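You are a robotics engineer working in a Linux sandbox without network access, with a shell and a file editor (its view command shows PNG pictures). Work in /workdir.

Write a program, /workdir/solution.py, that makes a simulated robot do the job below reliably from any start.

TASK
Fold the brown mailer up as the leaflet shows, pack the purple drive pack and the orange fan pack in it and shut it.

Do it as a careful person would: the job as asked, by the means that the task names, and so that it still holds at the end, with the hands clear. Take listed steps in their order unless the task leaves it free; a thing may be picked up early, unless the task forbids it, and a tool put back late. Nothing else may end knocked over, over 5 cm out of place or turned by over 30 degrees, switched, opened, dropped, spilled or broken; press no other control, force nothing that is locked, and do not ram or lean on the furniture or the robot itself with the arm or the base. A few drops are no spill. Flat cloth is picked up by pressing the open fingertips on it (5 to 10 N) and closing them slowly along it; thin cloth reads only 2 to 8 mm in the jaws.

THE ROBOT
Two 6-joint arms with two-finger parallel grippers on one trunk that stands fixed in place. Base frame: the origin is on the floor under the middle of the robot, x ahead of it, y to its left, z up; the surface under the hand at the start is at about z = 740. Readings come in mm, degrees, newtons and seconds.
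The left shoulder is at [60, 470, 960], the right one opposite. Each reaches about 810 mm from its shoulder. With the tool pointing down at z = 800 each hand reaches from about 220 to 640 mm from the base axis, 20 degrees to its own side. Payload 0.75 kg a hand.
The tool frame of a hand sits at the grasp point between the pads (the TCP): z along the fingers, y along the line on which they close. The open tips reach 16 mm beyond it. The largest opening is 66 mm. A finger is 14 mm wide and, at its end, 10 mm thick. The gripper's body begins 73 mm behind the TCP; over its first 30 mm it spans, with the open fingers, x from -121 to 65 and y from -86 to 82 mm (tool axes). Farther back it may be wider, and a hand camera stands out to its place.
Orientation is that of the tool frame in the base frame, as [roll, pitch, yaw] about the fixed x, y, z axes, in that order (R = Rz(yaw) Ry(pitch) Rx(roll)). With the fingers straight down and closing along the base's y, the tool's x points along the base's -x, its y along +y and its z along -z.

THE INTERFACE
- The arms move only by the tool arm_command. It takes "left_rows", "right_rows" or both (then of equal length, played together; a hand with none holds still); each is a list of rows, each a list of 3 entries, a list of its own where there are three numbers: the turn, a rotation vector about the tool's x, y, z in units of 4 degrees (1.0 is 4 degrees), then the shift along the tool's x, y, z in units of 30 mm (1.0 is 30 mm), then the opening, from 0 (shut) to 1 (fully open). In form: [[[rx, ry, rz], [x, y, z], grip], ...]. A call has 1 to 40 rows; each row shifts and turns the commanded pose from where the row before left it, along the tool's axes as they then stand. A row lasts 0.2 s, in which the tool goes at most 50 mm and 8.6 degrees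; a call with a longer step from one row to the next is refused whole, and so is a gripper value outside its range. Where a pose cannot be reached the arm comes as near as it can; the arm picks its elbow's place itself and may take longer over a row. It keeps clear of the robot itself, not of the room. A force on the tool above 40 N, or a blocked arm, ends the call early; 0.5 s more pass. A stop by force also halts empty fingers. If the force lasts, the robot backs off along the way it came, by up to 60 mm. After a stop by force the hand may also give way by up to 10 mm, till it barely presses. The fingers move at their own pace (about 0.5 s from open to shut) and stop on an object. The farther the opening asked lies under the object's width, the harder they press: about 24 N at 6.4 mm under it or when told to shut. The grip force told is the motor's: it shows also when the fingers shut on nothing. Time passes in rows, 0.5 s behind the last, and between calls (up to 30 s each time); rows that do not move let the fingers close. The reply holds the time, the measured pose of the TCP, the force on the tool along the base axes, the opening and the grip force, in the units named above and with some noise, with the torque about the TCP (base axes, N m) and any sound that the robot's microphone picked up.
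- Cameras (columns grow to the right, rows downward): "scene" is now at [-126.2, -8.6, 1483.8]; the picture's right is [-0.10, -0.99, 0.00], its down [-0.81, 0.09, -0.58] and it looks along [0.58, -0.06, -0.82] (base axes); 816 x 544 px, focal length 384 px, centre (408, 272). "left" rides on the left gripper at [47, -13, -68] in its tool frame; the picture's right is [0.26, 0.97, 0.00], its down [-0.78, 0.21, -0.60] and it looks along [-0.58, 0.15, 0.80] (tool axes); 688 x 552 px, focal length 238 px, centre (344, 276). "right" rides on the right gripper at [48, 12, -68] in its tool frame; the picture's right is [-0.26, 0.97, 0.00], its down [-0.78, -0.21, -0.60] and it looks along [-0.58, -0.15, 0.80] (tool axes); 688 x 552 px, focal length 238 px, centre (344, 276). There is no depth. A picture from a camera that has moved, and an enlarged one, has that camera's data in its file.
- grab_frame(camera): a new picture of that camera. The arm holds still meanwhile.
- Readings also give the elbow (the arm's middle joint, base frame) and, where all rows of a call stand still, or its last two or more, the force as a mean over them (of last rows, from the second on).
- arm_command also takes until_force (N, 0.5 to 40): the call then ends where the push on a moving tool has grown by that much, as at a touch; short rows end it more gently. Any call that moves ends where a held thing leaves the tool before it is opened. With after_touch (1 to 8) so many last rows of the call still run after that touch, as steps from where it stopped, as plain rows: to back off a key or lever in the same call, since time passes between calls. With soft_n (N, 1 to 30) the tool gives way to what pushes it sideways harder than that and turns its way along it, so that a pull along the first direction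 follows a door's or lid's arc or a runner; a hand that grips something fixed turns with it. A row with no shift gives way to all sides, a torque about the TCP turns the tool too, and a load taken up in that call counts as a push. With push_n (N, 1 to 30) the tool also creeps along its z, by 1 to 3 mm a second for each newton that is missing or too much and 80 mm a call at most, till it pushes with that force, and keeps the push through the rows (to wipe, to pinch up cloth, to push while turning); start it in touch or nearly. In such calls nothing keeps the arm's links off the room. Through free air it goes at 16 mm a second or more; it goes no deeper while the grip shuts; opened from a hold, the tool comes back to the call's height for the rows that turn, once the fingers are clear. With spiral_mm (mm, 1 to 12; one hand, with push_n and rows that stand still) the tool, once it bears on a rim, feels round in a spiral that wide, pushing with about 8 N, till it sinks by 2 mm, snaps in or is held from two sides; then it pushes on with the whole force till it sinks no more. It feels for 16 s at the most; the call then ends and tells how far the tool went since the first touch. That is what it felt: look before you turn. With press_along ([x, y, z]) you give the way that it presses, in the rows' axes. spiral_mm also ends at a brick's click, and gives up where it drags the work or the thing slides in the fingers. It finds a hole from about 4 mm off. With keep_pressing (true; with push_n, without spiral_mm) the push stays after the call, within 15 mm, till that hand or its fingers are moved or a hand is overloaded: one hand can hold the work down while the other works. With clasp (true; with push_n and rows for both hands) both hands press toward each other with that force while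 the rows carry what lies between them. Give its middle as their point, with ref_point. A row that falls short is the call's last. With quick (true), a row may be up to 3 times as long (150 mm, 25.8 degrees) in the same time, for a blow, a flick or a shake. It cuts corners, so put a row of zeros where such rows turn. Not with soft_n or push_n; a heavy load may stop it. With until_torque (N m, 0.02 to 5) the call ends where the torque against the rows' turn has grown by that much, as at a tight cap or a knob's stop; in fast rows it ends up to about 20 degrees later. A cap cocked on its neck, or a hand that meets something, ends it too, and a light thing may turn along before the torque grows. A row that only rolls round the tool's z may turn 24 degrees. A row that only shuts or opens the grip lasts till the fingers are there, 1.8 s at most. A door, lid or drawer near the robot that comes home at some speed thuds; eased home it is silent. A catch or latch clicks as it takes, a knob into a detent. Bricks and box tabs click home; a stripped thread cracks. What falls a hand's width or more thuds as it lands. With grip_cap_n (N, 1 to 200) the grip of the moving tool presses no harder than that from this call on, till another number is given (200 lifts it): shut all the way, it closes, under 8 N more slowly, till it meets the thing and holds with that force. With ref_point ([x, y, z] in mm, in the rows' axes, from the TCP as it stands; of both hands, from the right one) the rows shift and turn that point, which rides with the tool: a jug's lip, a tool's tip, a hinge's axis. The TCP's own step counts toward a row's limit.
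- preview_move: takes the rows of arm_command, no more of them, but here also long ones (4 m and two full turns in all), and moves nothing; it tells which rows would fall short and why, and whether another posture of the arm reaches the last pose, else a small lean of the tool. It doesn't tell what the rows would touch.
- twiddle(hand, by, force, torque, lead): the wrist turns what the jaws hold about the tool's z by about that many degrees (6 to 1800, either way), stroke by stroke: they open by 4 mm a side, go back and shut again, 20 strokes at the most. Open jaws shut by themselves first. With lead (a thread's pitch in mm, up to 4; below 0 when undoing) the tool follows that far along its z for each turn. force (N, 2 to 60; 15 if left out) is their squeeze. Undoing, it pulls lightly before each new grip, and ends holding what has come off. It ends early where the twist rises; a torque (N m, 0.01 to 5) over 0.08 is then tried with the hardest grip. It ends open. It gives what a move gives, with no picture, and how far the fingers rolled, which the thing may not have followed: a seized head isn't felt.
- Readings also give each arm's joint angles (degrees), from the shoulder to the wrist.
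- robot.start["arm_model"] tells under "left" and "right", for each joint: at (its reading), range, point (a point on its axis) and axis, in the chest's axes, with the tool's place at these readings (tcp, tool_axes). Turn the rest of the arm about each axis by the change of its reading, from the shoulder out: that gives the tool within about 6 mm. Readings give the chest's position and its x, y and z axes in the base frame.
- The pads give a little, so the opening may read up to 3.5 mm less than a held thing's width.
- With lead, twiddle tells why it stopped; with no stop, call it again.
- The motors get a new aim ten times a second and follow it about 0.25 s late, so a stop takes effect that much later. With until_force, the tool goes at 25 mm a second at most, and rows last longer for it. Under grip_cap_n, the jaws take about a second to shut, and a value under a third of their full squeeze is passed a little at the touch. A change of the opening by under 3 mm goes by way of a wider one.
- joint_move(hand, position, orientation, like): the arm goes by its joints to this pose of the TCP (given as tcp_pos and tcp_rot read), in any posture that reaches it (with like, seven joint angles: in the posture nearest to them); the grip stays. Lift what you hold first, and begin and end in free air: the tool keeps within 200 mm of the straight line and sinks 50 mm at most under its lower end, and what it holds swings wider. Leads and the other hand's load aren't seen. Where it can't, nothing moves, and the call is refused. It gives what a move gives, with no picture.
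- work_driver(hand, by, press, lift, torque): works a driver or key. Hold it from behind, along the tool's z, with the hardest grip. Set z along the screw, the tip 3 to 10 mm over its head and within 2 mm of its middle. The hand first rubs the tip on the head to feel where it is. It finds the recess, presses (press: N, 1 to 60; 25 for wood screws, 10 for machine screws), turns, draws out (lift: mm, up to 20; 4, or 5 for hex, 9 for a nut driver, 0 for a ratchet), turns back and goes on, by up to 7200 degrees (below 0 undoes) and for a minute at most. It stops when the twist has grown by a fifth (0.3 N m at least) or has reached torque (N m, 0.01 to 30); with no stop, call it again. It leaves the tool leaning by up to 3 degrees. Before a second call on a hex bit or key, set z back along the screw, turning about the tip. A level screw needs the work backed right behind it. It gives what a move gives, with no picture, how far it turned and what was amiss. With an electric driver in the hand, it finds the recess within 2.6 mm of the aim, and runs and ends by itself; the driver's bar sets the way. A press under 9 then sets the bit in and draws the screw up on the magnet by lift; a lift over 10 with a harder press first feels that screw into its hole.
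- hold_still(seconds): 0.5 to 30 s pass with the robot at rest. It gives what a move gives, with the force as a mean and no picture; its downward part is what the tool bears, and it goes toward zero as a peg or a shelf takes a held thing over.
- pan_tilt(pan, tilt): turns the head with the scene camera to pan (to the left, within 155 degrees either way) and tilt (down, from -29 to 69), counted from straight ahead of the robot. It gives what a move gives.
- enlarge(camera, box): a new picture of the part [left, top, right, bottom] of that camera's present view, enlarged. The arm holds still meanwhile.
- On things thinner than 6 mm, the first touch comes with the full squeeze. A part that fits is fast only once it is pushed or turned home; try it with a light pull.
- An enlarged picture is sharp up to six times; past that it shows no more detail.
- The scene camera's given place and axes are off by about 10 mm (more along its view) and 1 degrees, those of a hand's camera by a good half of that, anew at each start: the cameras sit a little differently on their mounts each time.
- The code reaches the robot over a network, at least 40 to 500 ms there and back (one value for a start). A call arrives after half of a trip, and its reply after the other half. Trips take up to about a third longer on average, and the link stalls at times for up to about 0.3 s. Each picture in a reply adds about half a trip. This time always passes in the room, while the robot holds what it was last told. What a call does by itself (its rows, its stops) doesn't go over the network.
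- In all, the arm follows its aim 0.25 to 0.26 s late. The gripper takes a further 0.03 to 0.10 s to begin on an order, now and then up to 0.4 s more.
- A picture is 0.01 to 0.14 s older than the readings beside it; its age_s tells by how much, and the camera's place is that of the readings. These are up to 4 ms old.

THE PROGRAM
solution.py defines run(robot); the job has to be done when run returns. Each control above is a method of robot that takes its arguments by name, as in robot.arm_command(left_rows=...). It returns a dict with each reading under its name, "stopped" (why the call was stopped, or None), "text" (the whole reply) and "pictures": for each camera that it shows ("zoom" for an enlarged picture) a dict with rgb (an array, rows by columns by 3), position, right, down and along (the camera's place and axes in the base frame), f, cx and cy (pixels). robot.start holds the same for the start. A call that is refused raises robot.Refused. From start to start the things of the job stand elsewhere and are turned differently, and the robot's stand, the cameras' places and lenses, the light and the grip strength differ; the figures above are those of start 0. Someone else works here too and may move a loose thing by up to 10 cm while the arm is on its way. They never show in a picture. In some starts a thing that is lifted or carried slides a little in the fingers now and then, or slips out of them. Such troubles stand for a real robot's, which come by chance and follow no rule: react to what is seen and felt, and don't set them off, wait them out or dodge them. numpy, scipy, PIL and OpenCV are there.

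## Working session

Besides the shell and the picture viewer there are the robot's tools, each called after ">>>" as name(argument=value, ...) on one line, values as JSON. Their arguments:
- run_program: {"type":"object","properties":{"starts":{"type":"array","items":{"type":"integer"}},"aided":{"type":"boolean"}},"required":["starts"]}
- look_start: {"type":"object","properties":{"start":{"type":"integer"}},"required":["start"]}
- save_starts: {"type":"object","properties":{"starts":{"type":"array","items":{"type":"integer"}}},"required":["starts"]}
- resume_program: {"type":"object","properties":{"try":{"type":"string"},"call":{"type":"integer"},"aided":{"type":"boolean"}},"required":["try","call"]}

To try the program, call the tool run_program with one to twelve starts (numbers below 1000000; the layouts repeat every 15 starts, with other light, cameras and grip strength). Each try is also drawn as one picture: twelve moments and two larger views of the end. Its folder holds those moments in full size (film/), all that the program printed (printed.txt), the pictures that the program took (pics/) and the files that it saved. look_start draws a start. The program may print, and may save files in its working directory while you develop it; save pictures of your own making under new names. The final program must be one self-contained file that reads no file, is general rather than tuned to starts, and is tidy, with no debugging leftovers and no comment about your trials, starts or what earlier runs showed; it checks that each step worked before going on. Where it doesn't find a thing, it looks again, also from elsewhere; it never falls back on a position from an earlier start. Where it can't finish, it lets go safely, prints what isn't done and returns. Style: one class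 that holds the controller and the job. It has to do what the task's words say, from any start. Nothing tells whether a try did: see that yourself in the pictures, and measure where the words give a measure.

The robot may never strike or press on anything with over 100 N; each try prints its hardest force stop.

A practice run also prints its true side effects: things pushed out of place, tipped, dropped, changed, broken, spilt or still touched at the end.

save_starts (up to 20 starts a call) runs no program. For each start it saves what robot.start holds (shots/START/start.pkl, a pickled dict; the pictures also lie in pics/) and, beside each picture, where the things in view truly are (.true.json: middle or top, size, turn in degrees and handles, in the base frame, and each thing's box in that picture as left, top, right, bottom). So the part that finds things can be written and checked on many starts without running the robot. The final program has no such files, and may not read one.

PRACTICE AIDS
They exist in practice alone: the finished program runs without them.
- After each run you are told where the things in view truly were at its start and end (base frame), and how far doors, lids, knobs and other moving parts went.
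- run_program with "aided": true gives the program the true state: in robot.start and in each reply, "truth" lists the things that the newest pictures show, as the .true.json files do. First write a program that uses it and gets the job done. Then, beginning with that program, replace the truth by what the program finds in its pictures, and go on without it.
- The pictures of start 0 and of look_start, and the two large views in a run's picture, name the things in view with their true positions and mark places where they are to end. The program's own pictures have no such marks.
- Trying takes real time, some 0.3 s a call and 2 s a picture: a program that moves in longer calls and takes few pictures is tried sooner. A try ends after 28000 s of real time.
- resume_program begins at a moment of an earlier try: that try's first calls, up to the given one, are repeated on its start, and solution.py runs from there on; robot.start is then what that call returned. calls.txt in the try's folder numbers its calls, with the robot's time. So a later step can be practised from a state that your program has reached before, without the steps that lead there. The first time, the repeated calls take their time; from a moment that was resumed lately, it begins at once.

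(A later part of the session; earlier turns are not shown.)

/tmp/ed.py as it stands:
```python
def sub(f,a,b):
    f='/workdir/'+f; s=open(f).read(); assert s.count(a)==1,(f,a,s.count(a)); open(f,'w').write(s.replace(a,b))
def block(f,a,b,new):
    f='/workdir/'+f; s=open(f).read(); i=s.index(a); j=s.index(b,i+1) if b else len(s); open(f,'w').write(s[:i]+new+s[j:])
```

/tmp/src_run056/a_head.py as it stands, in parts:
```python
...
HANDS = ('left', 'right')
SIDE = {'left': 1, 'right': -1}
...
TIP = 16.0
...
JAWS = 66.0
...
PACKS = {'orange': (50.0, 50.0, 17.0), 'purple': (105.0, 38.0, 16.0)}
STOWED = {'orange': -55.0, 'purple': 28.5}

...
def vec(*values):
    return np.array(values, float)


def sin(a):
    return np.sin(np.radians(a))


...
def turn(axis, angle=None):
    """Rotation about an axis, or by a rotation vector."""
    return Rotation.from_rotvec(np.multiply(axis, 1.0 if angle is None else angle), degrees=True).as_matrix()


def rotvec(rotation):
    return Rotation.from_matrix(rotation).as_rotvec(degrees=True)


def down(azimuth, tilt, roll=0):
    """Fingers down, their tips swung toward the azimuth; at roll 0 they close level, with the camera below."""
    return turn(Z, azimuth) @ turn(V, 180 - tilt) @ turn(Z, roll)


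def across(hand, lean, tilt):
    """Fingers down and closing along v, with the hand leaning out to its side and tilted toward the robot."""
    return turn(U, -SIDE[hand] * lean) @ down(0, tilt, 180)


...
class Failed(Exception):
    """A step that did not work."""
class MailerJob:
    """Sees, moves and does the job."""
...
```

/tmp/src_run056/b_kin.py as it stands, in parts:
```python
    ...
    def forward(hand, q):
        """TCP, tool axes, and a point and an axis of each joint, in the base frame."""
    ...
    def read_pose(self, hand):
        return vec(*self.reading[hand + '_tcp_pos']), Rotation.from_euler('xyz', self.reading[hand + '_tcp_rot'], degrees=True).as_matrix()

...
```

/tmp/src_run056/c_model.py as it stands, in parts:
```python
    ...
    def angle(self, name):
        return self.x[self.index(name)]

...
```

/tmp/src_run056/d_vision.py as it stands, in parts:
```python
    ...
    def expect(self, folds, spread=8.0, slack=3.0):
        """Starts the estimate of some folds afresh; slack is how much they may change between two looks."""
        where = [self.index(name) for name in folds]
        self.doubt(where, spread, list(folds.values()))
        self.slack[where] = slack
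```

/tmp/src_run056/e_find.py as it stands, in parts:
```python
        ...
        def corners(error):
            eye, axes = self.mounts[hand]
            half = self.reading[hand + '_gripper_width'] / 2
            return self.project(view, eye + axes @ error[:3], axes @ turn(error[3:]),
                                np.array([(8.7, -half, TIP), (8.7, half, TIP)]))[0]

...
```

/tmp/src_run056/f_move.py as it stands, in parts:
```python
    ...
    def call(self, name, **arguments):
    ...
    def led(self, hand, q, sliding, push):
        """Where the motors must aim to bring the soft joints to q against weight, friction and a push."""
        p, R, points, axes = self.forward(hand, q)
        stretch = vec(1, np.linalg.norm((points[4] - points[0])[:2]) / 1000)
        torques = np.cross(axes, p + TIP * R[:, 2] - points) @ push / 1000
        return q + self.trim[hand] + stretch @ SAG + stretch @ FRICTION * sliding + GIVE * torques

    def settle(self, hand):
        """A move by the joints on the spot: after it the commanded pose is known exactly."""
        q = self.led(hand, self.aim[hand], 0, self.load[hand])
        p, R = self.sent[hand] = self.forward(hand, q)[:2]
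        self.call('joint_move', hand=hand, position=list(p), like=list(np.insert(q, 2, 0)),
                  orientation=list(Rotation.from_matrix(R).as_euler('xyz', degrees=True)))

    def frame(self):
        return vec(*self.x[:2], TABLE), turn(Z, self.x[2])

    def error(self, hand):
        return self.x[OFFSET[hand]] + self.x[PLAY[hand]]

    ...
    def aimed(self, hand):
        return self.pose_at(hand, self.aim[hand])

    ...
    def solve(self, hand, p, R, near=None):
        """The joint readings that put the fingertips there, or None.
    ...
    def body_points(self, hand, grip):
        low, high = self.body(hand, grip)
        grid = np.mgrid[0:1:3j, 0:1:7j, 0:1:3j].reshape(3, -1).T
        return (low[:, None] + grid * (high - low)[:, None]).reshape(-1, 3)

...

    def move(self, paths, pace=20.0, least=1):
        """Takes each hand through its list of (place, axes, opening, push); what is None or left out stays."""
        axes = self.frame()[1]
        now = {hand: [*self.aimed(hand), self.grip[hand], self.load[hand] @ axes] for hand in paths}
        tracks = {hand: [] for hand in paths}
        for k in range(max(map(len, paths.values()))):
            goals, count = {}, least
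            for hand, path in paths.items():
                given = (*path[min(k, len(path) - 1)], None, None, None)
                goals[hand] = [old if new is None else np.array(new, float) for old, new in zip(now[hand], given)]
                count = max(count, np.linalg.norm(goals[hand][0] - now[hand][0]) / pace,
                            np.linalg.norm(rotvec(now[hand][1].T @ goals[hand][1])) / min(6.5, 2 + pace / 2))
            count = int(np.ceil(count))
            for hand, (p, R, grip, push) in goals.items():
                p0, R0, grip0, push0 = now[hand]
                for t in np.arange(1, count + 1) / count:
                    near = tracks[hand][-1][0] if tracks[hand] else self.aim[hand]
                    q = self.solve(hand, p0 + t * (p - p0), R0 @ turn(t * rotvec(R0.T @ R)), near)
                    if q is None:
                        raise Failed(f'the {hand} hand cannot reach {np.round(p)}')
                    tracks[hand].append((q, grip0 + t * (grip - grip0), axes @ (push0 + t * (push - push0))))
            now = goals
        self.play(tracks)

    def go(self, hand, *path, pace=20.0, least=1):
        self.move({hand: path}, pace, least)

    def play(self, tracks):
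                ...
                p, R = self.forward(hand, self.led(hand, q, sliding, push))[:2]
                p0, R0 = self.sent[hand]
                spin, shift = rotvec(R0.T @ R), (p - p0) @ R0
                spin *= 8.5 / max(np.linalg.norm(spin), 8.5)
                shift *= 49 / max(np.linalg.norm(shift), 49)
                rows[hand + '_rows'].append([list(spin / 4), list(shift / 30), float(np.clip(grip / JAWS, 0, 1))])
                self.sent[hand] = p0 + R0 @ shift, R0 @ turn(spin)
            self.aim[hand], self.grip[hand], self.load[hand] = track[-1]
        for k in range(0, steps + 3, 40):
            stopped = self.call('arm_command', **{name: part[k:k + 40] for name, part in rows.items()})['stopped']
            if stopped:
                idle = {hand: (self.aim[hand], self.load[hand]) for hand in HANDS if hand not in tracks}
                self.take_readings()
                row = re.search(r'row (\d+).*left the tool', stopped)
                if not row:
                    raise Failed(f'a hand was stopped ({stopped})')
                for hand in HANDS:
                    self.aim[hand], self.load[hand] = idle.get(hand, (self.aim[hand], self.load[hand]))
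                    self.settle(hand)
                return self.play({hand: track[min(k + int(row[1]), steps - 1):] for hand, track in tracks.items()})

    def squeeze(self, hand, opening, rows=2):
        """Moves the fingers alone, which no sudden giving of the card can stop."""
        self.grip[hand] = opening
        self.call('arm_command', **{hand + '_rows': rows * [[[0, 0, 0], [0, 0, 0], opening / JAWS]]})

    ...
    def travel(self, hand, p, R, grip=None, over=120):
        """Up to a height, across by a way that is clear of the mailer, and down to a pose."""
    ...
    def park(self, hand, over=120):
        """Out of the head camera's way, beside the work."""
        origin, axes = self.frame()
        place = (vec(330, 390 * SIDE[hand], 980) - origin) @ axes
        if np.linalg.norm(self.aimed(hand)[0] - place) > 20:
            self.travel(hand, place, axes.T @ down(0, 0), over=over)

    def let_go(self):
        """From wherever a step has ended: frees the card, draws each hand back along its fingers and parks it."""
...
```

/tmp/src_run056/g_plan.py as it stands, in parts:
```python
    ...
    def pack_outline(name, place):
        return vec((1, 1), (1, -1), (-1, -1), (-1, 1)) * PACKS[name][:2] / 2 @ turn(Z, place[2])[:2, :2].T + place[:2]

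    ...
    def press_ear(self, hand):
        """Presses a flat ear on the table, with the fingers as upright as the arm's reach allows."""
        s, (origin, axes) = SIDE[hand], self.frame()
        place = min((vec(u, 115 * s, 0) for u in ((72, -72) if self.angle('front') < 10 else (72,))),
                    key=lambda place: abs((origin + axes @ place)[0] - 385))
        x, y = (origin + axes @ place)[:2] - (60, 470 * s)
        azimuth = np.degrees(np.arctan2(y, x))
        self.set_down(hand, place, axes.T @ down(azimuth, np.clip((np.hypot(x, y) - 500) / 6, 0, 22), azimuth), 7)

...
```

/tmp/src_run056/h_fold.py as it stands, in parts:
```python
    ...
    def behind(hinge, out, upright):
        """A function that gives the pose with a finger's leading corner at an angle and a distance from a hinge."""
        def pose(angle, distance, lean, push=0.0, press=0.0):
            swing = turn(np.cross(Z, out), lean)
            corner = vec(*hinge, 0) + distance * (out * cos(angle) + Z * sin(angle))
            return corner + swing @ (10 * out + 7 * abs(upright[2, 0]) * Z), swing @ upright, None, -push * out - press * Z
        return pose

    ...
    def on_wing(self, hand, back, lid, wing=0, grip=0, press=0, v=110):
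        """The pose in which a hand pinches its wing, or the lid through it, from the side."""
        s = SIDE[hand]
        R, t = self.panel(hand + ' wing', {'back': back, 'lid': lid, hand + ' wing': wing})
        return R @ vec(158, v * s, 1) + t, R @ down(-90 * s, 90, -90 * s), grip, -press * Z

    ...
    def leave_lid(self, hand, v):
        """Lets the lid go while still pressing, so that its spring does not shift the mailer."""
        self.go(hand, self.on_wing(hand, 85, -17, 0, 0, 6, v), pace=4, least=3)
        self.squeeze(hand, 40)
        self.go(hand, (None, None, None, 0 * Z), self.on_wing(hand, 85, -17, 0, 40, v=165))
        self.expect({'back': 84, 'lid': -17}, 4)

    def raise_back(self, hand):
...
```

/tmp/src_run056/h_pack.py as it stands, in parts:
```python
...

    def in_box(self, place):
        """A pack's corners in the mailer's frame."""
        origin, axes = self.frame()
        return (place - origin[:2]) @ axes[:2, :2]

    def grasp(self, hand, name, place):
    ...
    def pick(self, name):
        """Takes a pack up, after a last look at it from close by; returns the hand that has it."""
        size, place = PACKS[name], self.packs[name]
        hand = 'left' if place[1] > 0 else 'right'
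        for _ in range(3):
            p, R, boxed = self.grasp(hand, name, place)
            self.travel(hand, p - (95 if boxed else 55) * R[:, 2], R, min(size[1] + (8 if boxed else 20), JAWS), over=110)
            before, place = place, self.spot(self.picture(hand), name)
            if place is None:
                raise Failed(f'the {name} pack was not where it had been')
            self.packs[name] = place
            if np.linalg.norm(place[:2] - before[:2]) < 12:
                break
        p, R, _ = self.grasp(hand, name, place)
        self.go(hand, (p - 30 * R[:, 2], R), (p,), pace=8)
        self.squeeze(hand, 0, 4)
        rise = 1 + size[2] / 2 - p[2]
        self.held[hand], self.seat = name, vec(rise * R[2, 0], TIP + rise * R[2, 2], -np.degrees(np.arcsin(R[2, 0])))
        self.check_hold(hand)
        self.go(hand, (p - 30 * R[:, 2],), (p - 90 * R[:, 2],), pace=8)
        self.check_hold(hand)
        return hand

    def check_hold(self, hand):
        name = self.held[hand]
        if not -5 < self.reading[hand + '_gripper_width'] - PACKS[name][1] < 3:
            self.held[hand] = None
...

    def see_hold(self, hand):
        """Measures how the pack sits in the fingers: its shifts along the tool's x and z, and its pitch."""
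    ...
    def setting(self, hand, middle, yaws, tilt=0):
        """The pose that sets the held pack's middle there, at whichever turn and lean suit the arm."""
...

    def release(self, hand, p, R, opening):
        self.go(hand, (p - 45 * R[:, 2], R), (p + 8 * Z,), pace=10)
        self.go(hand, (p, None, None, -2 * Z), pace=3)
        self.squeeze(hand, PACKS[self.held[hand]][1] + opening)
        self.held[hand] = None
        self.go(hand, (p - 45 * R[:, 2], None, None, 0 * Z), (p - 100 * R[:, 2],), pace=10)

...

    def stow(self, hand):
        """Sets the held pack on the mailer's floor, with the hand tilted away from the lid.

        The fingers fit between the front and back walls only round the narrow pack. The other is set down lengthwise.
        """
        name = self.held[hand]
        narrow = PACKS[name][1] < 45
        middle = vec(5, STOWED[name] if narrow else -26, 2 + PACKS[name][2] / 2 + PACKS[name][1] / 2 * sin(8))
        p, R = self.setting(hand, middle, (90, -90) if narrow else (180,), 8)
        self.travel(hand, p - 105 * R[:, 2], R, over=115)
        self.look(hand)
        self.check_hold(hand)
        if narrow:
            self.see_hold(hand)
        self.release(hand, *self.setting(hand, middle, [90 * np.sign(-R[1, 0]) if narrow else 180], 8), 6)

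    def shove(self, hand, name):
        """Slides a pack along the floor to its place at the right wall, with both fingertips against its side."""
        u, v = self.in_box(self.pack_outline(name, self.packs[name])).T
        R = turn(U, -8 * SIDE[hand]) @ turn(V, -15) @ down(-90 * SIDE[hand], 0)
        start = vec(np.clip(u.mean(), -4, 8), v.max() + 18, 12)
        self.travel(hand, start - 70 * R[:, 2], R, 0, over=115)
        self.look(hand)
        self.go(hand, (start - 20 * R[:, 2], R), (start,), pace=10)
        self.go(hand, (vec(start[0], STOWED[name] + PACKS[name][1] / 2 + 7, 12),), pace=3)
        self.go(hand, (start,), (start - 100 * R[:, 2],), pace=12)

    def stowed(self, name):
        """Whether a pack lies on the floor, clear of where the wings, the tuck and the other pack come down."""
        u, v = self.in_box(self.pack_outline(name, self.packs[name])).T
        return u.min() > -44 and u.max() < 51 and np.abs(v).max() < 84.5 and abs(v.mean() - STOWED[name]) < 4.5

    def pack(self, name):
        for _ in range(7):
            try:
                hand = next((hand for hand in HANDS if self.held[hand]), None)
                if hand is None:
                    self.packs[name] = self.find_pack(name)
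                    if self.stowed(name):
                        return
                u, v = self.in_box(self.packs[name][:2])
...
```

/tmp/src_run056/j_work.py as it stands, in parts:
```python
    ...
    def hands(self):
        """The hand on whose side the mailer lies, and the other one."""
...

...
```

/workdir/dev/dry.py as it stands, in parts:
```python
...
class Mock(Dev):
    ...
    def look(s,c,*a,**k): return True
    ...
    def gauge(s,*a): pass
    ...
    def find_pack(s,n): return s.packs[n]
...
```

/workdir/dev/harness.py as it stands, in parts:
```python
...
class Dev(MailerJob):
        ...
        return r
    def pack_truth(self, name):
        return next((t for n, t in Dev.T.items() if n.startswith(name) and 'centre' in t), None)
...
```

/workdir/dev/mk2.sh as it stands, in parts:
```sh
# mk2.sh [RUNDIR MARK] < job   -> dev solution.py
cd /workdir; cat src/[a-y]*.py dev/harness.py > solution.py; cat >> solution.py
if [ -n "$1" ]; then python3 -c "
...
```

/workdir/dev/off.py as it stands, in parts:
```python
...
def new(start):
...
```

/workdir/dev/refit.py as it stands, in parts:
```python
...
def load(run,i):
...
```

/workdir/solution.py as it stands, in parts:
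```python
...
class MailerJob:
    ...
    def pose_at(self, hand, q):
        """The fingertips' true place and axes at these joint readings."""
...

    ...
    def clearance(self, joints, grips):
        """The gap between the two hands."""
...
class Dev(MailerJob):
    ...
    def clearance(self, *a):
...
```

```bash
cd /workdir; sed -n 1,40p dev/refit.py; cat dev/reach.py | head -60; grep -n "keep\|178\|103" dev/dry.py | head
```

```text
exec(open('/workdir/dev/off.py').read())
S=pickle.load(open('/workdir/shots/8/start.pkl','rb'))
def load(run,i):
    d=sorted(glob.glob(f'/workdir/runs/{run}*'))[-1]; v=pickle.load(open(d+'/views.pkl','rb'))[i]
    j=new(S); j.mounts=v['mounts']; j.x,j.P=v['x0'].copy(),v['P0'].copy()
    w=j.prepare(dict(v,rgb=cv2.imread(d+f'/v{i:03d}.jpg')[:,:,::-1]),v['camera']); w['joints']=v['joints']
    return j,w
"""reach.py x,y,yaw ...: joint / platform / hand margins of solution.py's job per step (fast, never fails on limits)"""
src=open('/workdir/dev/dry.py').read(); exec(src[:src.index('for P in')])
import multiprocessing as mp
def solve(s,h,p,R,near=None):
    o,M=s.frame(); q=s.inverse(h,o+M@(p-TIP*R[:,2]),M@R)
    f=sys._getframe(1).f_code.co_name
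    if f not in('move','travel'): return MailerJob.solve(s,h,p,R,near)
    if q is not None and near is not None: q[5]=near[5]+(q[5]-near[5]+180)%360-180
    return q
def where():
    f=sys._getframe(); L=[]
    while f:
        if f.f_code.co_filename=='solution.py' and f.f_code.co_name not in('play','move','go','travel','steps','set_down','pry','squeeze'): L.append(f'{f.f_code.co_name}:{f.f_lineno}')
        f=f.f_back
    return L[0]
def play(s,tracks):
    w=where(); s.stage=w.split(':')[0]; w=w.split(':')[1]
    for h,t in tracks.items():
        for q,g,F in t[::-2]:
            p,R=s.forward(h,q)[:2]; X=s.body_points(h,g)[:6*63]@R.T+p
            s.note(h[0]+' plat',np.maximum(X[:,0]-180,X[:,2]-845).min(),w); s.note(h[0]+' q4',q[4]-6,w)
            m=np.minimum(q-LOW,HIGH-q); s.note(h[0]+f' q{m.argmin()}',m.min()-3,w); s.note(h[0]+' q2',q[2]-15,w)
            s.note('hands',MailerJob.clearance(s,{**s.aim,h:q},{**s.grip,h:g})-8,w)
        s.aim[h],s.grip[h],s.load[h]=t[-1]
Mock.solve=solve; Mock.play=play; Mock.room=lambda s,*a:99
def one(P):
    j=Mock(type("R",(),dict(start=S))); j.worst={}; j.stage=''; j.rows=0; j.x[:3]=P; j.A={}
    for h in HANDS: j.aim[h]=j.inverse(h,vec(330,390*SIDE[h],996),down(0,0))
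    try: job(j); e=''
    except RuntimeError as x: e=f'FAILED {x}'
    except Failed as x: e=f'FAILED {x} {[f.name for f in traceback.extract_tb(x.__traceback__)][2:4]}'
    return f'{P} {e} '+'; '.join(f'{k[0]}:{w} {k[1]} {v:.0f}' for k,(v,w) in j.worst.items() if v<-.5)
with mp.Pool(2) as pool:
    for r in pool.imap(one,[tuple(map(int,a.split(','))) for a in sys.argv[1:]]): print(r,flush=True)
```

```bash
cd /workdir; cat dev/off.py | head -30; cat > /tmp/k.py <<'E'
exec(open('/workdir/dev/refit.py').read())
import pickle
def test(run,i,hand,p,R,F):
    v=pickle.load(open(glob.glob(f'/workdir/runs/{run}')[0]+'/views.pkl','rb'))[i]
    j=new(S); j.x=v['x']
    q=j.solve(hand,vec(*p),R); ql=j.led(hand,q,0,j.frame()[1]@vec(*F))
    P,M=j.forward(hand,ql)[:2]; X=j.body_points(hand,0)@M.T+P
    d=np.maximum(X[:,0]-178,X[:,2]-843); k=d.argmin()
    print(run,i,'tipcmd',(P+16*M[:,2]).round(),'worst',X[k].round(),d[k].round(1),'tool',j.body_points(hand,0)[k],'err',j.error(hand).round(1))
pose=MailerJob.behind((-48.5,-30),-U,down(90,8))
for i in (26,34,42,50,57):
    p,R,_,_=pose(0,61.8,-20); test('056_start44',i,'right',(p[0],p[1],4),R,(0,0,-8))
    p,R,_,_=pose(0,55.8,-20); test('056_start44',i,'right',(p[0],p[1],6),R,(13,0,-6))
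test('056_start44',65,'right',(-5,-30,7),across('right',20,12),(0,0,-15))
test('056_start44',65,'right',(-5,-30,8),across('right',20,12),(0,0,0))
E
python3 /tmp/k.py
```

```text
import sys,glob,pickle,time,numpy as np,cv2
np.set_printoptions(precision=1,suppress=True,linewidth=200)
src=''.join(open(f).read() for f in sorted(glob.glob('/workdir/src/*.py')))
open('/tmp/job_src.py','w').write(src); exec(compile(src,'/tmp/job_src.py','exec'))
def new(start):
    return MailerJob(type('R',(),dict(start=start)))
def draw(j,view,x=None,x0=None,txt=''):
    im=np.ascontiguousarray(view['rgb']).copy(); im[view['layers'][...,2]<.5,2]=90
    if x0 is not None:
        for p in j.edges(view,x0)['pixels']: cv2.circle(im,tuple(np.rint(p).astype(int)),1,(0,0,255),-1)
    e=j.edges(view,j.x if x is None else x)
    if len(e['pixels'])>1:
        s,f=j.strengths(view,e,8)
        for p,o,k,w in zip(e['pixels'],e['outline'],s[:,6:11].max(1),e['weight']):
            if w>0: cv2.circle(im,tuple(np.rint(p).astype(int)),2 if k>.5 else 1,((0,200,0) if o else (0,220,255)) if k>.5 else (255,0,0),-1)
    cv2.putText(im,txt,(5,im.shape[0]-10),0,.8,(255,255,0),2); return im
def sheet(ims,cols=3,sc=.6,f='/tmp/m.png'):
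    w=int(816*sc); h=int(552*sc); W=np.zeros((h*((len(ims)+cols-1)//cols),w*cols,3),'u1')
    for i,im in enumerate(ims):
        im=cv2.resize(im,None,fx=sc,fy=sc,interpolation=cv2.INTER_AREA)[:h,:w]; W[i//cols*h:i//cols*h+im.shape[0],i%cols*w:i%cols*w+im.shape[1]]=im
    cv2.imwrite(f,W[:,:,::-1])
056_start44 26 tipcmd [221. -22. 738.] worst [169. -60. 842.] -0.6 tool [ 27.  80. -73.] err [-1.1 -1.   0.8  3.3  0.6  0.3]
056_start44 26 tipcmd [245. -22. 746.] worst [189. -61. 847.] 10.7 tool [ 27.  80. -73.] err [-1.1 -1.   0.8  3.3  0.6  0.3]
056_start44 34 tipcmd [221. -23. 738.] worst [169. -61. 843.] -0.3 tool [ 27.  80. -73.] err [-1.1 -0.9  0.8  3.3  0.6  0.3]
056_start44 34 tipcmd [245. -22. 746.] worst [188. -62. 848.] 10.4 tool [ 27.  80. -73.] err [-1.1 -0.9  0.8  3.3  0.6  0.3]
056_start44 42 tipcmd [218. -21. 738.] worst [167. -59. 843.] -0.4 tool [ 27.  80. -73.] err [-1.2 -0.9  0.8  3.3  0.6  0.3]
056_start44 42 tipcmd [243. -20. 746.] worst [186. -60. 847.] 8.4 tool [ 27.  80. -73.] err [-1.2 -0.9  0.8  3.3  0.6  0.3]
056_start44 50 tipcmd [219. -19. 738.] worst [167. -57. 842.] -0.6 tool [ 27.  80. -73.] err [-1.1 -0.9  0.8  3.3  0.6  0.3]
056_start44 50 tipcmd [243. -19. 746.] worst [187. -58. 847.] 8.8 tool [ 27.  80. -73.] err [-1.1 -0.9  0.8  3.3  0.6  0.3]
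056_start44 57 tipcmd [224. -19. 738.] worst [172. -57. 842.] -0.8 tool [ 27.  80. -73.] err [-1.1 -0.9  0.7  3.3  0.6  0.3]
056_start44 57 tipcmd [248. -19. 746.] worst [192. -58. 847.] 13.8 tool [ 27.  80. -73.] err [-1.1 -0.9  0.7  3.3  0.6  0.3]
056_start44 65 tipcmd [326. -26. 732.] worst [174. -85. 842.] -0.8 tool [-121.   22. -138.] err [-1.2 -0.8  0.8  3.4  0.4  0.3]
056_start44 65 tipcmd [335. -11. 760.] worst [184. -55. 847.] 6.0 tool [-121.     7.3 -116.5] err [-1.2 -0.8  0.8  3.4  0.4  0.3]
```

```bash
cd /workdir; cat > /tmp/e.py <<'E'
exec(open('/workdir/dev/ed.py').read())
sub('src/a_head.py',"STOWED = {'orange': -55.0, 'purple': 28.5}","STOWED = {'orange': -52.5, 'purple': 25.0}\nTRUNK_X, TRUNK_Z = 184.0, 852.0")
sub('src/f_move.py','''    def move(self, paths, pace=20.0, least=1):''','''    def solve_clear(self, hand, p, R, near, push):
        """As solve, with the hand leaning away from the robot's trunk as far as it must."""
        for lean in np.arange(0, 19, 1.5):
            q = self.solve(hand, p, turn(V, lean) @ R, near)
            if q is None:
                break
            place, axes = self.forward(hand, self.led(hand, q, 0, push))[:2]
            x, _, z = (self.body_points(hand, JAWS) @ axes.T + place).T
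            if np.maximum(x - TRUNK_X, z - TRUNK_Z).min() > 0:
                break
        return q

    def move(self, paths, pace=20.0, least=1):''')
sub('src/f_move.py','''                    q = self.solve(hand, p0 + t * (p - p0), R0 @ turn(t * rotvec(R0.T @ R)), near)
''','''                    load = axes @ (push0 + t * (push - push0))
                    q = self.solve_clear(hand, p0 + t * (p - p0), R0 @ turn(t * rotvec(R0.T @ R)), near, load)
''')
sub('src/f_move.py',"tracks[hand].append((q, grip0 + t * (grip - grip0), axes @ (push0 + t * (push - push0))))","tracks[hand].append((q, grip0 + t * (grip - grip0), load))")
sub('src/f_move.py','''        for k in range(0, steps + 3, 40):
            stopped = self.call('arm_command', **{name: part[k:k + 40] for name, part in rows.items()})['stopped']
''','''        short = False
        for k in range(0, steps + 3, 40):
            reply = self.call('arm_command', **{name: part[k:k + 40] for name, part in rows.items()})
            stopped, short = reply['stopped'], short or 'out of reach' in reply['text']
''')
sub('src/f_move.py','''for hand, track in tracks.items()})

    def squeeze''','''for hand, track in tracks.items()})
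        for hand in tracks if short else ():
            self.sent[hand] = self.read_pose(hand)
            self.settle(hand)

    def squeeze''')
sub('src/f_move.py','''        p, R = self.sent[hand] = self.forward(hand, q)[:2]
        self.call('joint_move', hand=hand, position=list(p), like=list(np.insert(q, 2, 0)),
                  orientation=list(Rotation.from_matrix(R).as_euler('xyz', degrees=True)))
''','''        p, R = self.forward(hand, q)[:2]
        self.call('joint_move', hand=hand, position=list(p), like=list(np.insert(q, 2, 0)),
                  orientation=list(Rotation.from_matrix(R).as_euler('xyz', degrees=True)))
        self.sent[hand] = p, R
''')
sub('src/g_plan.py','''        """Presses a flat ear on the table, with the fingers as upright as the arm's reach allows."""''','''        """Presses a flat ear, or else the side wall, on the table, with the fingers as upright as the arm's reach allows."""''')
sub('src/g_plan.py','''        place = min((vec(u, 115 * s, 0) for u in ((72, -72) if self.angle('front') < 10 else (72,))),
                    key=lambda place: abs((origin + axes @ place)[0] - 385))
''','''        flat = [u for u, wall in ((72, 'back'), (-72, 'front')) if self.angle(wall) < 10] or [0]
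        place = min((vec(u, 115 * s, 0) for u in flat), key=lambda place: abs((origin + axes @ place)[0] - 385))
''')
sub('src/h_fold.py','''        self.go(hand, self.on_wing(hand, 85, -17, 0, 0, 6, v), pace=4, least=3)
        self.squeeze(hand, 40)
        self.go(hand, (None, None, None, 0 * Z), self.on_wing(hand, 85, -17, 0, 40, v=165))
        self.expect({'back': 84, 'lid': -17}, 4)
''','''        back, lid = (90, -20) if self.angle('left outer') > 80 else (85, -17)
        self.go(hand, self.on_wing(hand, back, lid, 0, 0, 6, v), pace=4, least=3)
        self.squeeze(hand, 40)
        self.go(hand, (None, None, None, 0 * Z), self.on_wing(hand, back, lid, 0, 40, v=165))
        self.expect({'back': back - 1, 'lid': lid}, 4)
''')
sub('src/h_pack.py','''        self.squeeze(hand, 0, 4)
        rise =''','''        self.squeeze(hand, 0, 4)
        R = self.aimed(hand)[1]
        rise =''')
sub('src/h_pack.py','''    def release(self, hand, p, R, opening):
        self.go(hand, (p - 45 * R[:, 2], R), (p + 8 * Z,), pace=10)
        self.go(hand, (p, None, None, -2 * Z), pace=3)
''','''    def release(self, hand, p, R, opening, slide=0.0):
        """Brings the held pack down at a pose, slides it so far along v and lets it go."""
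        self.go(hand, (p - 45 * R[:, 2], R), (p + 8 * Z,), pace=10)
        above, p = p + 3 * Z, p + slide * V
        self.go(hand, (above,), (p + 2 * Z,), (p, None, None, -2 * Z), pace=3)
''')
block('src/h_pack.py','    def stow(self, hand):',None,'''    def stow(self, hand):
        """Sets the held pack on the mailer's floor, with the hand tilted away from the lid.

        The fingers fit between the front and back walls only round the narrow pack. It comes down in the middle of
        the room that the other has left, and is slid up to that one. The other is set down lengthwise, to be shoved.
        """
        name = self.held[hand]
        narrow = PACKS[name][1] < 45
        v = np.clip((self.corners('orange')[1].max() + 87) / 2, STOWED[name], 33) if narrow else -26
        middle = vec(5, v, 2 + PACKS[name][2] / 2 + PACKS[name][1] / 2 * sin(8))
        p, R = self.setting(hand, middle, (90, -90) if narrow else (180,), 8)
        self.travel(hand, p - 105 * R[:, 2], R, over=115)
        self.look(hand)
        self.check_hold(hand)
        if narrow:
            self.see_hold(hand)
        self.release(hand, *self.setting(hand, middle, [90 * np.sign(-R[1, 0]) if narrow else 180], 8), 6, narrow * (STOWED[name] - v))

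    def shove(self, hand, name, extra):
        """Slides a pack along the floor to its place at the right wall, with both fingertips against its side."""
        u, v = self.corners(name)
        R = turn(U, -8 * SIDE[hand]) @ turn(V, -15) @ down(-90 * SIDE[hand], 0)
        start = vec(np.clip(u.mean(), -4, 8), v.max() + 18, 12)
        self.travel(hand, start - 70 * R[:, 2], R, 0, over=115)
        self.look(hand)
        self.go(hand, (start - 20 * R[:, 2], R), (start,), pace=10)
        self.go(hand, (vec(start[0], STOWED[name] + PACKS[name][1] / 2 + 8.5 - 1.5 * SIDE[hand] - extra, 12),), pace=3)
        self.go(hand, (start,), (start - 100 * R[:, 2],), pace=12)

    def stowed(self, name):
        """Whether a pack lies on the floor, clear of where the left wing, the tuck and the other pack come down."""
        u, v = self.corners(name)
        low, high = (-93, -23) if name == 'orange' else (-38, 84)
        return u.min() > -45 and u.max() < 53 and v.min() > low and v.max() < high

    def pack(self, name):
        """Puts a pack in, and mends its place till the head camera shows it stowed; at last it need only lie inside."""
        shoves = 0
        for tries in range(8):
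            try:
                hand = next((hand for hand in HANDS if self.held[hand]), None)
                if hand is None:
                    self.packs[name] = self.find_pack(name)
                u, v = self.corners(name)
                inside = hand is None and np.abs(u).max() < 55 and np.abs(v).max() < 94
                if inside and (self.stowed(name) or tries > 5):
                    return
                if inside and name == 'orange' and u.min() > -45 and v.mean() < 25:
                    hand, shoves = self.hands()[0], shoves + 1
                    self.shove(hand, name, min(2.5 * (shoves - 1), 5))
                else:
                    hand, shoves = hand or self.pick(name), 0
                    self.stow(hand)
                self.park(hand)
            except Failed:
                self.let_go()
            self.gauge()
        raise Failed(f'the {name} pack does not lie in the mailer')
''')
sub('src/h_pack.py','''    def in_box(self, place):
        """A pack's corners in the mailer's frame."""
        origin, axes = self.frame()
        return (place - origin[:2]) @ axes[:2, :2]
''','''    def corners(self, name):
        """The u and v of a pack's corners."""
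        origin, axes = self.frame()
        return ((self.pack_outline(name, self.packs[name]) - origin[:2]) @ axes[:2, :2]).T
''')
sub('dev/harness.py',"    def pack_truth(self, name):","    def in_box(self, p): o, M = self.frame(); return (p - o[:2]) @ M[:2, :2]\n    def pack_truth(self, name):")
E
python3 /tmp/e.py; grep -n in_box src/*.py; bash dev/mk2.sh < /tmp/job.py; cat dev/dry.py | head -70
```

```text
"""dry.py [x,y,yaw ...]: run solution.py's job on a kinematic mock."""
import sys,os,pickle,io
os.makedirs('/tmp/dry',exist_ok=True); os.chdir('/tmp/dry')
src=open('/workdir/solution.py').read(); exec(compile(src,'solution.py','exec'))
S=pickle.load(open('/workdir/shots/8/start.pkl','rb'))
DRY=True
class Mock(Dev):
    def call(s,name,**a):
        s.clicks+='seat_tab' in (sys._getframe(2).f_code.co_name,sys._getframe(3).f_code.co_name); Dev.n+=1; s.rows+=len(a.get('left_rows') or a.get('right_rows') or []); return {'stopped':None,'text':''}
    def joints(s,h): return s.aim[h] if h in s.aim else MailerJob.joints(s,h)
    def look(s,c,*a,**k): return True
    def shove(s,h,n):
        MailerJob.shove(s,h,n); o,M=s.frame(); s.packs[n]=vec(*(o+M@vec(5,STOWED[n],0))[:2],s.x[2]+90)
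    def gauge(s,*a): pass
    def view_of_mailer(s,c): return None
    def fit(s,v,least=0): return True
    def fit_fingertips(s,v): return True
    def find_mailer(s): pass
    def survey(s):
        s.things=np.zeros((len(BENCH_Y),len(BENCH_X)),bool); s.beyond=s.things.copy(); s.edge=200; s.packs={'orange':vec(400,-330,20),'purple':vec(450,360,-30)}
    def find_pack(s,n): return s.packs[n]
    def spot(s,v,n): return s.packs[n]
    def check_hold(s,h): pass
    def see_hold(s,h): pass
    def pinch(s,h): s.go(h,(None,None,0),least=4)
    def lay_out(s): pass
    def stow(s,h):
        n=s.held[h]; MailerJob.stow(s,h); o,M=s.frame(); s.packs[n]=vec(*(o+M@vec(5,STOWED[n] if n=='purple' else -26,0))[:2],s.x[2]+90)
    def let_go(s): raise RuntimeError([f'{f.name}:{f.lineno}' for f in traceback.extract_tb(sys.exc_info()[2]) if f.filename=='solution.py' and f.name not in('play','move','go')][1:],str(sys.exc_info()[1]),getattr(s,'why',''))
    def picture(s,*a): pass
    def tell(s,hs=()): pass
    def cheat(s): pass
    def truth(s): s.A={"lid":99}; return ""
    def zoom(s,*a): pass
    def measure(s,*a,**k): return True
    def mark(s,n): s.stage=n
    def solve(s,h,p,R,near=None):
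        q=MailerJob.solve(s,h,p,R,near)
        if q is None:
            o,M=s.frame(); r=s.inverse(h,o+M@(p-TIP*R[:,2]),M@R); s.why=None if r is None else (r-s.error(h)).round()
        return q
    def note(s,k,v,w):
        k=(s.stage,k)
        if v<s.worst.get(k,(1e9,))[0]: s.worst[k]=(v,w)
    def clearance(s,j,g):
        c=MailerJob.clearance(s,j,g); s.note('hands',c-10,s.line()); return 99
    def line(s):
        f=sys._getframe(); L=[]
        while f:
            if f.f_code.co_filename=='solution.py' and f.f_code.co_name not in('play','move','go','travel'): L.append(f.f_lineno)
            f=f.f_back
        return L[:2]
    def play(s,tracks):
        Rs,ts=s.placed(s.x)
        for h,t in tracks.items():
            for q,g,F in t:
                p,R=s.forward(h,q)[:2]; X=s.body_points(h,g)@R.T+p; B=X[:6*63]
                s.note(h[0]+' platform',np.maximum(X[:,0]-184,X[:,2]-846).min(),s.line()); s.note(h[0]+' table',B[:,2].min()-TABLE-20,s.line())
                s.note(h[0]+' elbow',q[2]-18,s.line()); s.note(h[0]+' wrist',q[4]-12,s.line()); s.note(h[0]+' limit',min((q-LOW)[[0,1,3,5]].min(),(HIGH-q).min())-5,s.line()+[int(np.argmin(np.minimum(q-LOW,HIGH-q)))])
                for k,(n,l) in enumerate(s.hulls):
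                    Y=(B-ts[k])@Rs[k]; d=np.maximum((Y[:,:2]@n.T-l).max(1),np.abs(Y[:,2]-1)-1); i=d.argmin(); s.note(h[0]+' '+['rail','motor','D405','arm','cube','wrist'][i//63]+'/'+abbr(s.names[k]),d[i]-6,s.line())
        MailerJob.play(s,tracks)
for P in ([tuple(map(float,a.split(','))) for a in sys.argv[1:]] or [(345,-30,0),(385,-20,0),(345,20,0),(385,90,0)]):
    j=Mock(type("R",(),dict(start=S,preview_move=lambda **k:dict(text="")))); j.worst={}; j.stage=''; j.rows=0; j.x[:3]=P; j.A={}
    if 'RESUME' in globals() and len(sys.argv)==1:
        import zlib; d=pickle.loads(zlib.decompress(base64.b64decode(RESUME)))[1]; j.__dict__.update(d); P=j.x[:3].round()
    else:
        for h in HANDS: j.aim[h]=j.inverse(h,vec(330,390*SIDE[h],996),down(0,0))
    try: job(j); e=''
    except RuntimeError as x: e=f'FAILED {x}'
```

```bash
cd /workdir; time python3 dev/reach.py 338,0,0 345,-50,0 345,90,0 395,80,-7 378,10,3 2>&1 | cut -c1-700
```

```text
multiprocessing.pool.RemoteTraceback: 
"""
Traceback (most recent call last):
  File "/workdir/dev/reach.py", line 29, in one
    try: job(j); e=''
         ~~~^^^
  File "solution.py", line 1867, in job
  File "solution.py", line 1730, in work
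  File "solution.py", line 1698, in put_packs_in
  File "solution.py", line 1839, in pack
  File "solution.py", line 1544, in pack
TypeError: Mock.shove() takes 3 positional arguments but 4 were given
"""

The above exception was the direct cause of the following exception:

Traceback (most recent call last):
  File "/workdir/dev/reach.py", line 34, in <module>
    for r in pool.imap(one,[tuple(map(int,a.split(','))) for a in sys.argv[1:]]): print(r,flush=True)
             ~~~~~~~~~^^^^^^^^^^^^^^^^^^^^^^^^^^^^^^^^^^^^^^^^^^^^^^^^^^^^^^^^^^
TypeError: Mock.shove() takes 3 positional arguments but 4 were given
real	0m12.924s
user	0m22.189s
sys	0m1.561s
```

```bash
cd /workdir; sed -i 's/def shove(s,h,n):/def shove(s,h,n,e):/; s/MailerJob.shove(s,h,n);/MailerJob.shove(s,h,n,e);/' dev/dry.py; sed -i "s/if f not in('move','travel')/if f not in('solve_clear','travel')/" dev/reach.py; time python3 dev/reach.py 338,0,0 345,-50,0 345,90,0 395,80,-7 378,10,3 2>&1 | cut -c1-700
```

```text
(338, 0, 0)  raise_front:1190 hands -8
(345, -50, 0)  
(345, 90, 0)  roll_side:1358 l q4 -2; roll_side:1358 l q5 -3; release:1475 r q1 -2
(395, 80, -7)  
(378, 10, 3)  
The mailer is folded, packed and shut.
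The mailer is folded, packed and shut.
The mailer is folded, packed and shut.
The mailer is folded, packed and shut.
The mailer is folded, packed and shut.
real	0m41.901s
user	1m4.248s
sys	0m4.211s
```

```bash
cd /workdir; sed -n 1190p solution.py; cat > /tmp/k.py <<'E'
exec(open('/workdir/dev/refit.py').read())
for X in (330,338,345,355):
    j=new(S); j.x[:]=0; j.x[:3]=(X,0,0); s=-1; hand='right'
    pose=j.behind((-48.5,30*s),-U,down(-90*s,8))
    qh=j.solve('left',vec(40,5,6),down(-90,42))
    o=[]
    for a,r,l in ((0,61.8,-20),(0,55.8,-20),(11,55.8,-20),(25,55.8,-20),(35,55.8,-12),(45,54.8,0),(56,50.8,5),(70,45,5),(90,42,5),(105,42,10),(120,42,10),(153,42,10)):
        p,R,_,_=pose(a,r,l); q0=j.solve(hand,p,R,np.zeros(6)); q=j.solve_clear(hand,p,R,q0,vec(0,0,-8*(a==0)))
        R2=j.pose_at(hand,q)[1]
        o.append(f"{a}:{np.linalg.norm(rotvec(R.T@R2)):.0f}/{j.clearance({'left':qh,'right':q},{'left':0,'right':0}):.0f}")
    print(X,*o)
E
python3 /tmp/k.py
```

```text
            self.pry(hand, pose, 55.8, -20, 5)
330 0:18/0 0:18/0 11:14/9 25:3/29 35:4/44 45:11/35 56:4/31 70:0/26 90:0/16 105:0/15 120:0/15 153:0/26
338 0:13/0 0:0/13 11:0/22 25:0/33 35:0/42 45:1/38 56:0/38 70:0/26 90:0/16 105:0/15 120:0/15 153:0/26
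345 0:0/18 0:0/13 11:0/22 25:0/33 35:0/42 45:0/40 56:0/38 70:0/26 90:0/16 105:0/15 120:0/15 153:0/26
355 0:0/18 0:0/13 11:0/22 25:0/33 35:0/42 45:0/40 56:0/38 70:0/26 90:0/16 105:0/15 120:0/15 153:0/26
```

```bash
cd /workdir; cat > /tmp/k.py <<'E'
exec(open('/workdir/dev/refit.py').read())
j=new(S); j.x[:]=0; j.x[:3]=(338,0,0); s=-1; hand='right'
pose=j.behind((-48.5,30*s),-U,down(-90*s,8))
p,R,_,_=pose(0,61.8,-30)
for hp,hR in ((vec(40,5,6),down(-90,42)),):
  A=(j.body_points('right',0)-TIP*Z)@R.T+p; B=(j.body_points('left',0)-TIP*Z)@hR.T+hp
  D=np.linalg.norm(A[:,None]-B[None],axis=2); a,b=np.unravel_index(D.argmin(),D.shape); print(D.min(),a//63,A[a],b//63,B[b])
E
python3 /tmp/k.py
```

```text
9.451712910324984 2 [-37.8  49.1 101.5] 0 [-40.   56.6  96.2]
```

```bash
cd /workdir; cat > /tmp/k.py <<'E'
exec(open('/workdir/dev/refit.py').read())
for az in (90,100,108):
 for X,Y in ((330,0),(338,0),(345,0),(345,90),(400,0)):
    j=new(S); j.x[:]=0; j.x[:3]=(X,Y,0); s=-1; hand='right'
    pose=j.behind((-48.5,30*s),-U,down(-90*s,8))
    qh=j.solve('left',vec(40,5,6),down(-az,42))
    o=[]
    for a,r,l in ((0,61.8,-20),(0,55.8,-20),(11,55.8,-20),(25,55.8,-20),(35,55.8,-12),(45,54.8,0),(56,50.8,5),(70,45,5),(90,42,5),(105,42,10),(120,42,10),(153,42,10)):
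        p,R,_,_=pose(a,r,l); q0=j.solve(hand,p,R,np.zeros(6)); q=j.solve_clear(hand,p,R,q0,vec(0,0,-8*(a==0)))
        R2=j.pose_at(hand,q)[1]
        o.append(f"{a}:{np.linalg.norm(rotvec(R.T@R2)):.0f}/{j.clearance({'left':qh,'right':q},{'left':0,'right':0}):.0f}")
    print(az,X,Y,qh.round(),*o)
E
python3 /tmp/k.py
```

```text
90 330 0 [  46.   44.   96.   76.   29. -110.] 0:18/0 0:18/0 11:14/9 25:3/29 35:4/44 45:11/35 56:4/31 70:0/26 90:0/16 105:0/15 120:0/15 153:0/26
90 338 0 [  45.   45.   94.   74.   29. -108.] 0:13/0 0:0/13 11:0/22 25:0/33 35:0/42 45:1/38 56:0/38 70:0/26 90:0/16 105:0/15 120:0/15 153:0/26
90 345 0 [  45.   45.   93.   72.   30. -107.] 0:0/18 0:0/13 11:0/22 25:0/33 35:0/42 45:0/40 56:0/38 70:0/26 90:0/16 105:0/15 120:0/15 153:0/26
90 345 90 [  35.   39.  108.   81.   34. -126.] 0:0/18 0:0/13 11:0/22 25:0/33 35:0/42 45:0/40 56:0/38 70:0/26 90:0/16 105:0/15 120:0/15 153:0/26
90 400 0 [ 40.  51.  80.  61.  36. -97.] 0:0/18 0:0/13 11:0/22 25:0/33 35:0/42 45:0/40 56:0/38 70:0/26 90:0/16 105:0/15 120:0/15 153:0/26
100 330 0 [  44.   46.   90.   66.   37. -109.] 0:18/0 0:18/0 11:14/4 25:3/32 35:4/47 45:11/37 56:4/31 70:0/27 90:0/19 105:0/18 120:0/17 153:0/26
100 338 0 [  43.   47.   88.   65.   38. -108.] 0:13/2 0:0/24 11:0/29 25:0/38 35:0/44 45:1/38 56:0/38 70:0/27 90:0/19 105:0/18 120:0/17 153:0/26
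100 345 0 [  43.   48.   87.   64.   39. -107.] 0:0/29 0:0/24 11:0/29 25:0/38 35:0/44 45:0/40 56:0/38 70:0/27 90:0/19 105:0/18 120:0/17 153:0/26
100 345 90 [  34.   41.  102.   70.   41. -123.] 0:0/29 0:0/24 11:0/29 25:0/38 35:0/44 45:0/40 56:0/38 70:0/27 90:0/19 105:0/18 120:0/17 153:0/26
100 400 0 [  39.   54.   73.   56.   45. -100.] 0:0/29 0:0/24 11:0/29 25:0/38 35:0/44 45:0/40 56:0/38 70:0/27 90:0/19 105:0/18 120:0/17 153:0/26
108 330 0 [  43.   49.   85.   60.   44. -110.] 0:18/2 0:18/0 11:14/13 25:3/35 35:4/49 45:11/39 56:4/32 70:0/28 90:0/22 105:0/21 120:0/19 153:0/26
108 338 0 [  42.   50.   83.   59.   45. -109.] 0:13/11 0:0/35 11:0/39 25:0/42 35:0/45 45:1/39 56:0/38 70:0/28 90:0/22 105:0/21 120:0/19 153:0/26
108 345 0 [  42.   50.   81.   58.   46. -108.] 0:0/40 0:0/35 11:0/39 25:0/42 35:0/45 45:0/40 56:0/38 70:0/28 90:0/22 105:0/21 120:0/19 153:0/26
108 345 90 [  33.   43.   97.   62.   47. -123.] 0:0/40 0:0/35 11:0/39 25:0/42 35:0/45 45:0/40 56:0/38 70:0/28 90:0/22 105:0/21 120:0/19 153:0/26
108 400 0 [  38.   58.   66.   52.   53. -101.] 0:0/40 0:0/35 11:0/39 25:0/42 35:0/45 45:0/40 56:0/38 70:0/28 90:0/22 105:0/21 120:0/19 153:0/26
```

```bash
cd /workdir; for f in runs/05[0-6]_start*/log.txt; do n=$(grep -n "== pack_orange" $f | head -1 | cut -d: -f1); head -${n:-2000} $f | grep -B4 "!! moved" | cut -c1-170 | head -12 | sed "s|^|$(echo $f | cut -d/ -f2) |"; done | head -70; grep -il "someone\|slid\|slip" runs/05*/printed.txt runs/05*/calls.txt
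```

```text
053_start4 #496 | base[-34  11   1] -22 F=85 B=85 lid=5 tuck=70 Lbe=89 Rfe=89 Rbe=89 Ro=90 Rt=76 Ri=103 Rw=92
053_start4    scan lid 33 -> 78 tuck 59 -> 10
053_start4 #497 v0 right 0.21/103 NOFIT pose[348.8  25.1  11.9] d[0. 0. 0.] | base[-34  11   1] -22 | EST lid=78 tuck=10 Lw=87 Rt=90 Ri=90
053_start4     est 78.0 10.0 holder [ -11.9 -105.9   34.7] [-0.4, -0.3, 0.4]
053_start4    !! moved 498 purple drive pack [313.0, 45.0, 759.0] [323.0, 34.0, 759.0]
053_start4    !! moved 498 orange fan pack [313.0, -30.0, 750.0] [319.0, -39.0, 750.0]
055_start1 #183 l[-44  70  16] e[ 0.2 -0.2  1.4] F[0 1 0] w27.0 | base[1 2 1] -0 Lfe=143
055_start1 #185 l[-24 154  60] e[-1.6  1.1 -1.5] F[-2  1 -2] w11.2 | base[1 2 1] -0 Lfe=85
055_start1 #188 v45 scene 0.85/419 pose[362.3 -27.7  -2.2] d[ 0.2 -0.1 -0.3] | base[1 2 1] 0 B=84 
055_start1 == fold_side_left call 188 t=605
055_start1    !! moved 190 purple drive pack [476.0, 219.0, 748.0] [508.0, 153.0, 748.0]
runs/050_start0/printed.txt
runs/050_start14/printed.txt
```

```bash
cd /workdir; grep -i "someone\|slid\|slip" runs/050_start0/printed.txt | head -3; sed -n '/== fold_side_left/,+12p' runs/055_start1/log.txt | cut -c1-170; grep -n "spot scene purple" runs/051_start4/log.txt | cut -c1-150 | head; grep -n "^==" runs/051_start4/log.txt | head -20; ls runs | grep -c start
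```

```text
Not done: laying out the blank; raising the front and back walls; folding in the ears; latching the side walls; packing; folding the wings and the tuck; shutting the lid. Stopped because the mailer could not be slid to where both arms reach it.
== fold_side_left call 188 t=605
   !! moved 190 purple drive pack [476.0, 219.0, 748.0] [508.0, 153.0, 748.0]
#191 v46 left 0.90/69 pose[362.1 -27.3  -2. ] d[-0.2  0.3  0.2] | base[1 1 1] -0 lid=-17 
#192 l[  0 228   5] e[ 1.5 -1.6 -0.3] F[0 1 0] w0.2 | base[1 1 1] -0
#193 l[  0 228   4] e[-0.5  0.6 -0.9] F[-2  2 11] w0.2 | 
#194 l[  0 222   3] e[ 0.5 -2.7  0.2] F[-4 10  0] w0.2 | 
#195 l[  0 222   3] e[ 1.9 -3.6  0.5] F[-2  7 -1] w0.2 H[ 2 -4 -2][ 2 -3 12] | base[ 1 -1  1] -0 B=82 lid=-15
#196 l[  0 195  41] e[ 2.6 -0.8  0.5] F[0 2 0] w0.2 | base[ 1 -1  1] -0 Lt=15 Li=41
#197 l[  0 170  62] e[-0.5 -0.4 -0.5] F[-1  2 -1] w0.2 | base[ 1 -1  1] -0 Lo=11 Li=55
#198 l[  0 145  79] e[ 0.6 -1.4  0.3] F[ 0  1 -1] w0.2 | base[ 1 -1  2] -0 tilt1 Lo=30 Li=59
#199 l[  0 115  88] e[ 0.2 -1.7 -0.4] F[ 1  2 -1] w0.2 | base[ 1 -1  2] -0 tilt1 Lo=50
#200 l[  0 100  88] e[-0.6 -0.8  0.8] F[0 0 0] w0.2 | base[ 1 -1  1] -0 Lo=60
#201 l[  0 140  95] e[ 0.6  0.4 -0. ] F[-1  0 -2] w0.2 | base[ 1 -1  1] -0 Lo=46 Lt=8 Li=41
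== fold_side_left+ call 256 t=778
#259 v49 right 0.54/126 NOFIT pose[361.2 -23.3  -2.6] d[0. 0. 0.] | base[0 1 1] 1 | EST Lfe=82 Lbe=95 Lt=88 Li=91
#260 v50 scene 0.85/397 pose[361.2 -23.3  -2.6] d[ 0. -0. -0.] | base[0 1 1] 1 | EST Lfe=82 Lbe=95 Lt=90 Li=89
#260 v51 right 0.52/126 NOFIT pose[361.2 -23.3  -2.6] d[0. 0. 0.] | base[0 1 1] 1 | EST Lfe=82 Lbe=95 Lt=90 Li=89
#261 r[ 77 -68 105] e[ 0.3  1.3 -1.4] F[1 0 1] w30.2 | 
#262 r[ 77 -68 105] e[ 0.2  0.9 -0.5] F[-1  0  1] w1.4 | base[0 2 5] -0 tilt5 lid=-12
#263 r[ 77 -68 105] e[ 0.5  0.4 -1.1] F[3 1 3] w1.4 | base[0 2 5] -0 tilt5
#264 r[ 69 -68 107] e[-0.4  0.3 -0.5] F[1 1 9] w1.4 | base[0 2 1] -0 B=86 lid=-19
#267 v52 left 0.85/115 pose[361.  -23.8  -4.4] d[-0.1 -0.5 -1.8] | base[0 3 1] 1 | EST Lfe=82 Lbe=95 Lt=94 Li=85
#268 l[  0 210  18] e[ 0.7  0.7 -0.6] F[ 0 -1  0] w0.0 | 
#269 l[  0 178  19] e[-0.6 -0.2  0.3] F[0 0 1] w0.0 | 
#270 l[  0 150  32] e[-0.3  1.  -0.3] F[0 1 0] w0.0 | 
#271 l[  0 128  43] e[ 1.1  0.3 -0.6] F[-1  2 -1] w0.0 | base[-1  3  1] 1
15:#35 v14 spot scene purple [460.6 234.3  11.5] err [5.6 0.3] -1.5 box[207.9  89.8] z10.0 tilt0
16:#36 v15 spot scene purple [458.  234.6  12.9] err [3.  0.6] -0.1 box[207.9  89.8] z10.0 tilt0
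37:#70 v20 spot scene purple [470.9 291.1 174.5] err [3.9 0.1] 1.5 box[247.4 132.6] z8.0 tilt0
38:#71 v21 spot scene purple [468.6 290.6 173.5] err [ 1.6 -0.4] 0.5 box[247.4 132.6] z8.0 tilt0
50:#93 v27 spot scene purple [470.8 290.8 174.5] err [ 3.8 -0.2] 1.5 box[147.8 242.4] z8.0 tilt0
51:#94 v28 spot scene purple [468.5 290.3 173.5] err [ 1.5 -0.7] 0.5 box[147.8 242.4] z8.0 tilt0
64:#116 v34 spot scene purple [471.1 290.4 174.5] err [ 4.1 -0.6] 1.5 box[123.6 248.4] z8.0 tilt0
65:#117 v35 spot scene purple [468.6 289.7 173.5] err [ 1.6 -1.3] 0.5 box[123.6 248.4] z8.0 tilt0
267:#381 v74 spot scene purple [473.  285.8 174.5] err [ 6.  -5.2] 1.5 box[128.1 245. ] z8.0 tilt0
268:#382 v75 spot scene purple [470.6 285.2 173.5] err [ 3.6 -5.8] 0.5 box[128.1 245. ] z8.0 tilt0
17:== lay_out call 37 t=86
67:== raise_front_right call 117 t=260
82:== raise_back_left call 140 t=348
107:== fold_ear_right_back call 179 t=477
120:== fold_ear_right_front call 197 t=544
126:== fold_ear_left_back call 207 t=588
142:== fold_ear_left_front call 232 t=671
148:== fold_side_left call 242 t=715
192:== fold_side_right call 289 t=832
250:== pack_orange call 358 t=1007
266:== pack_purple call 380 t=1049
295:== crease_tuck_right call 416 t=1112
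309:== fold_wing_right call 435 t=1180
318:== fold_wing_left call 449 t=1230
331:== lower_lid_left call 473 t=1311
338:== crease_tuck_left call 481 t=1352
350:== tuck_in_left call 495 t=1406
370:== end call 517 t=1483
106
```

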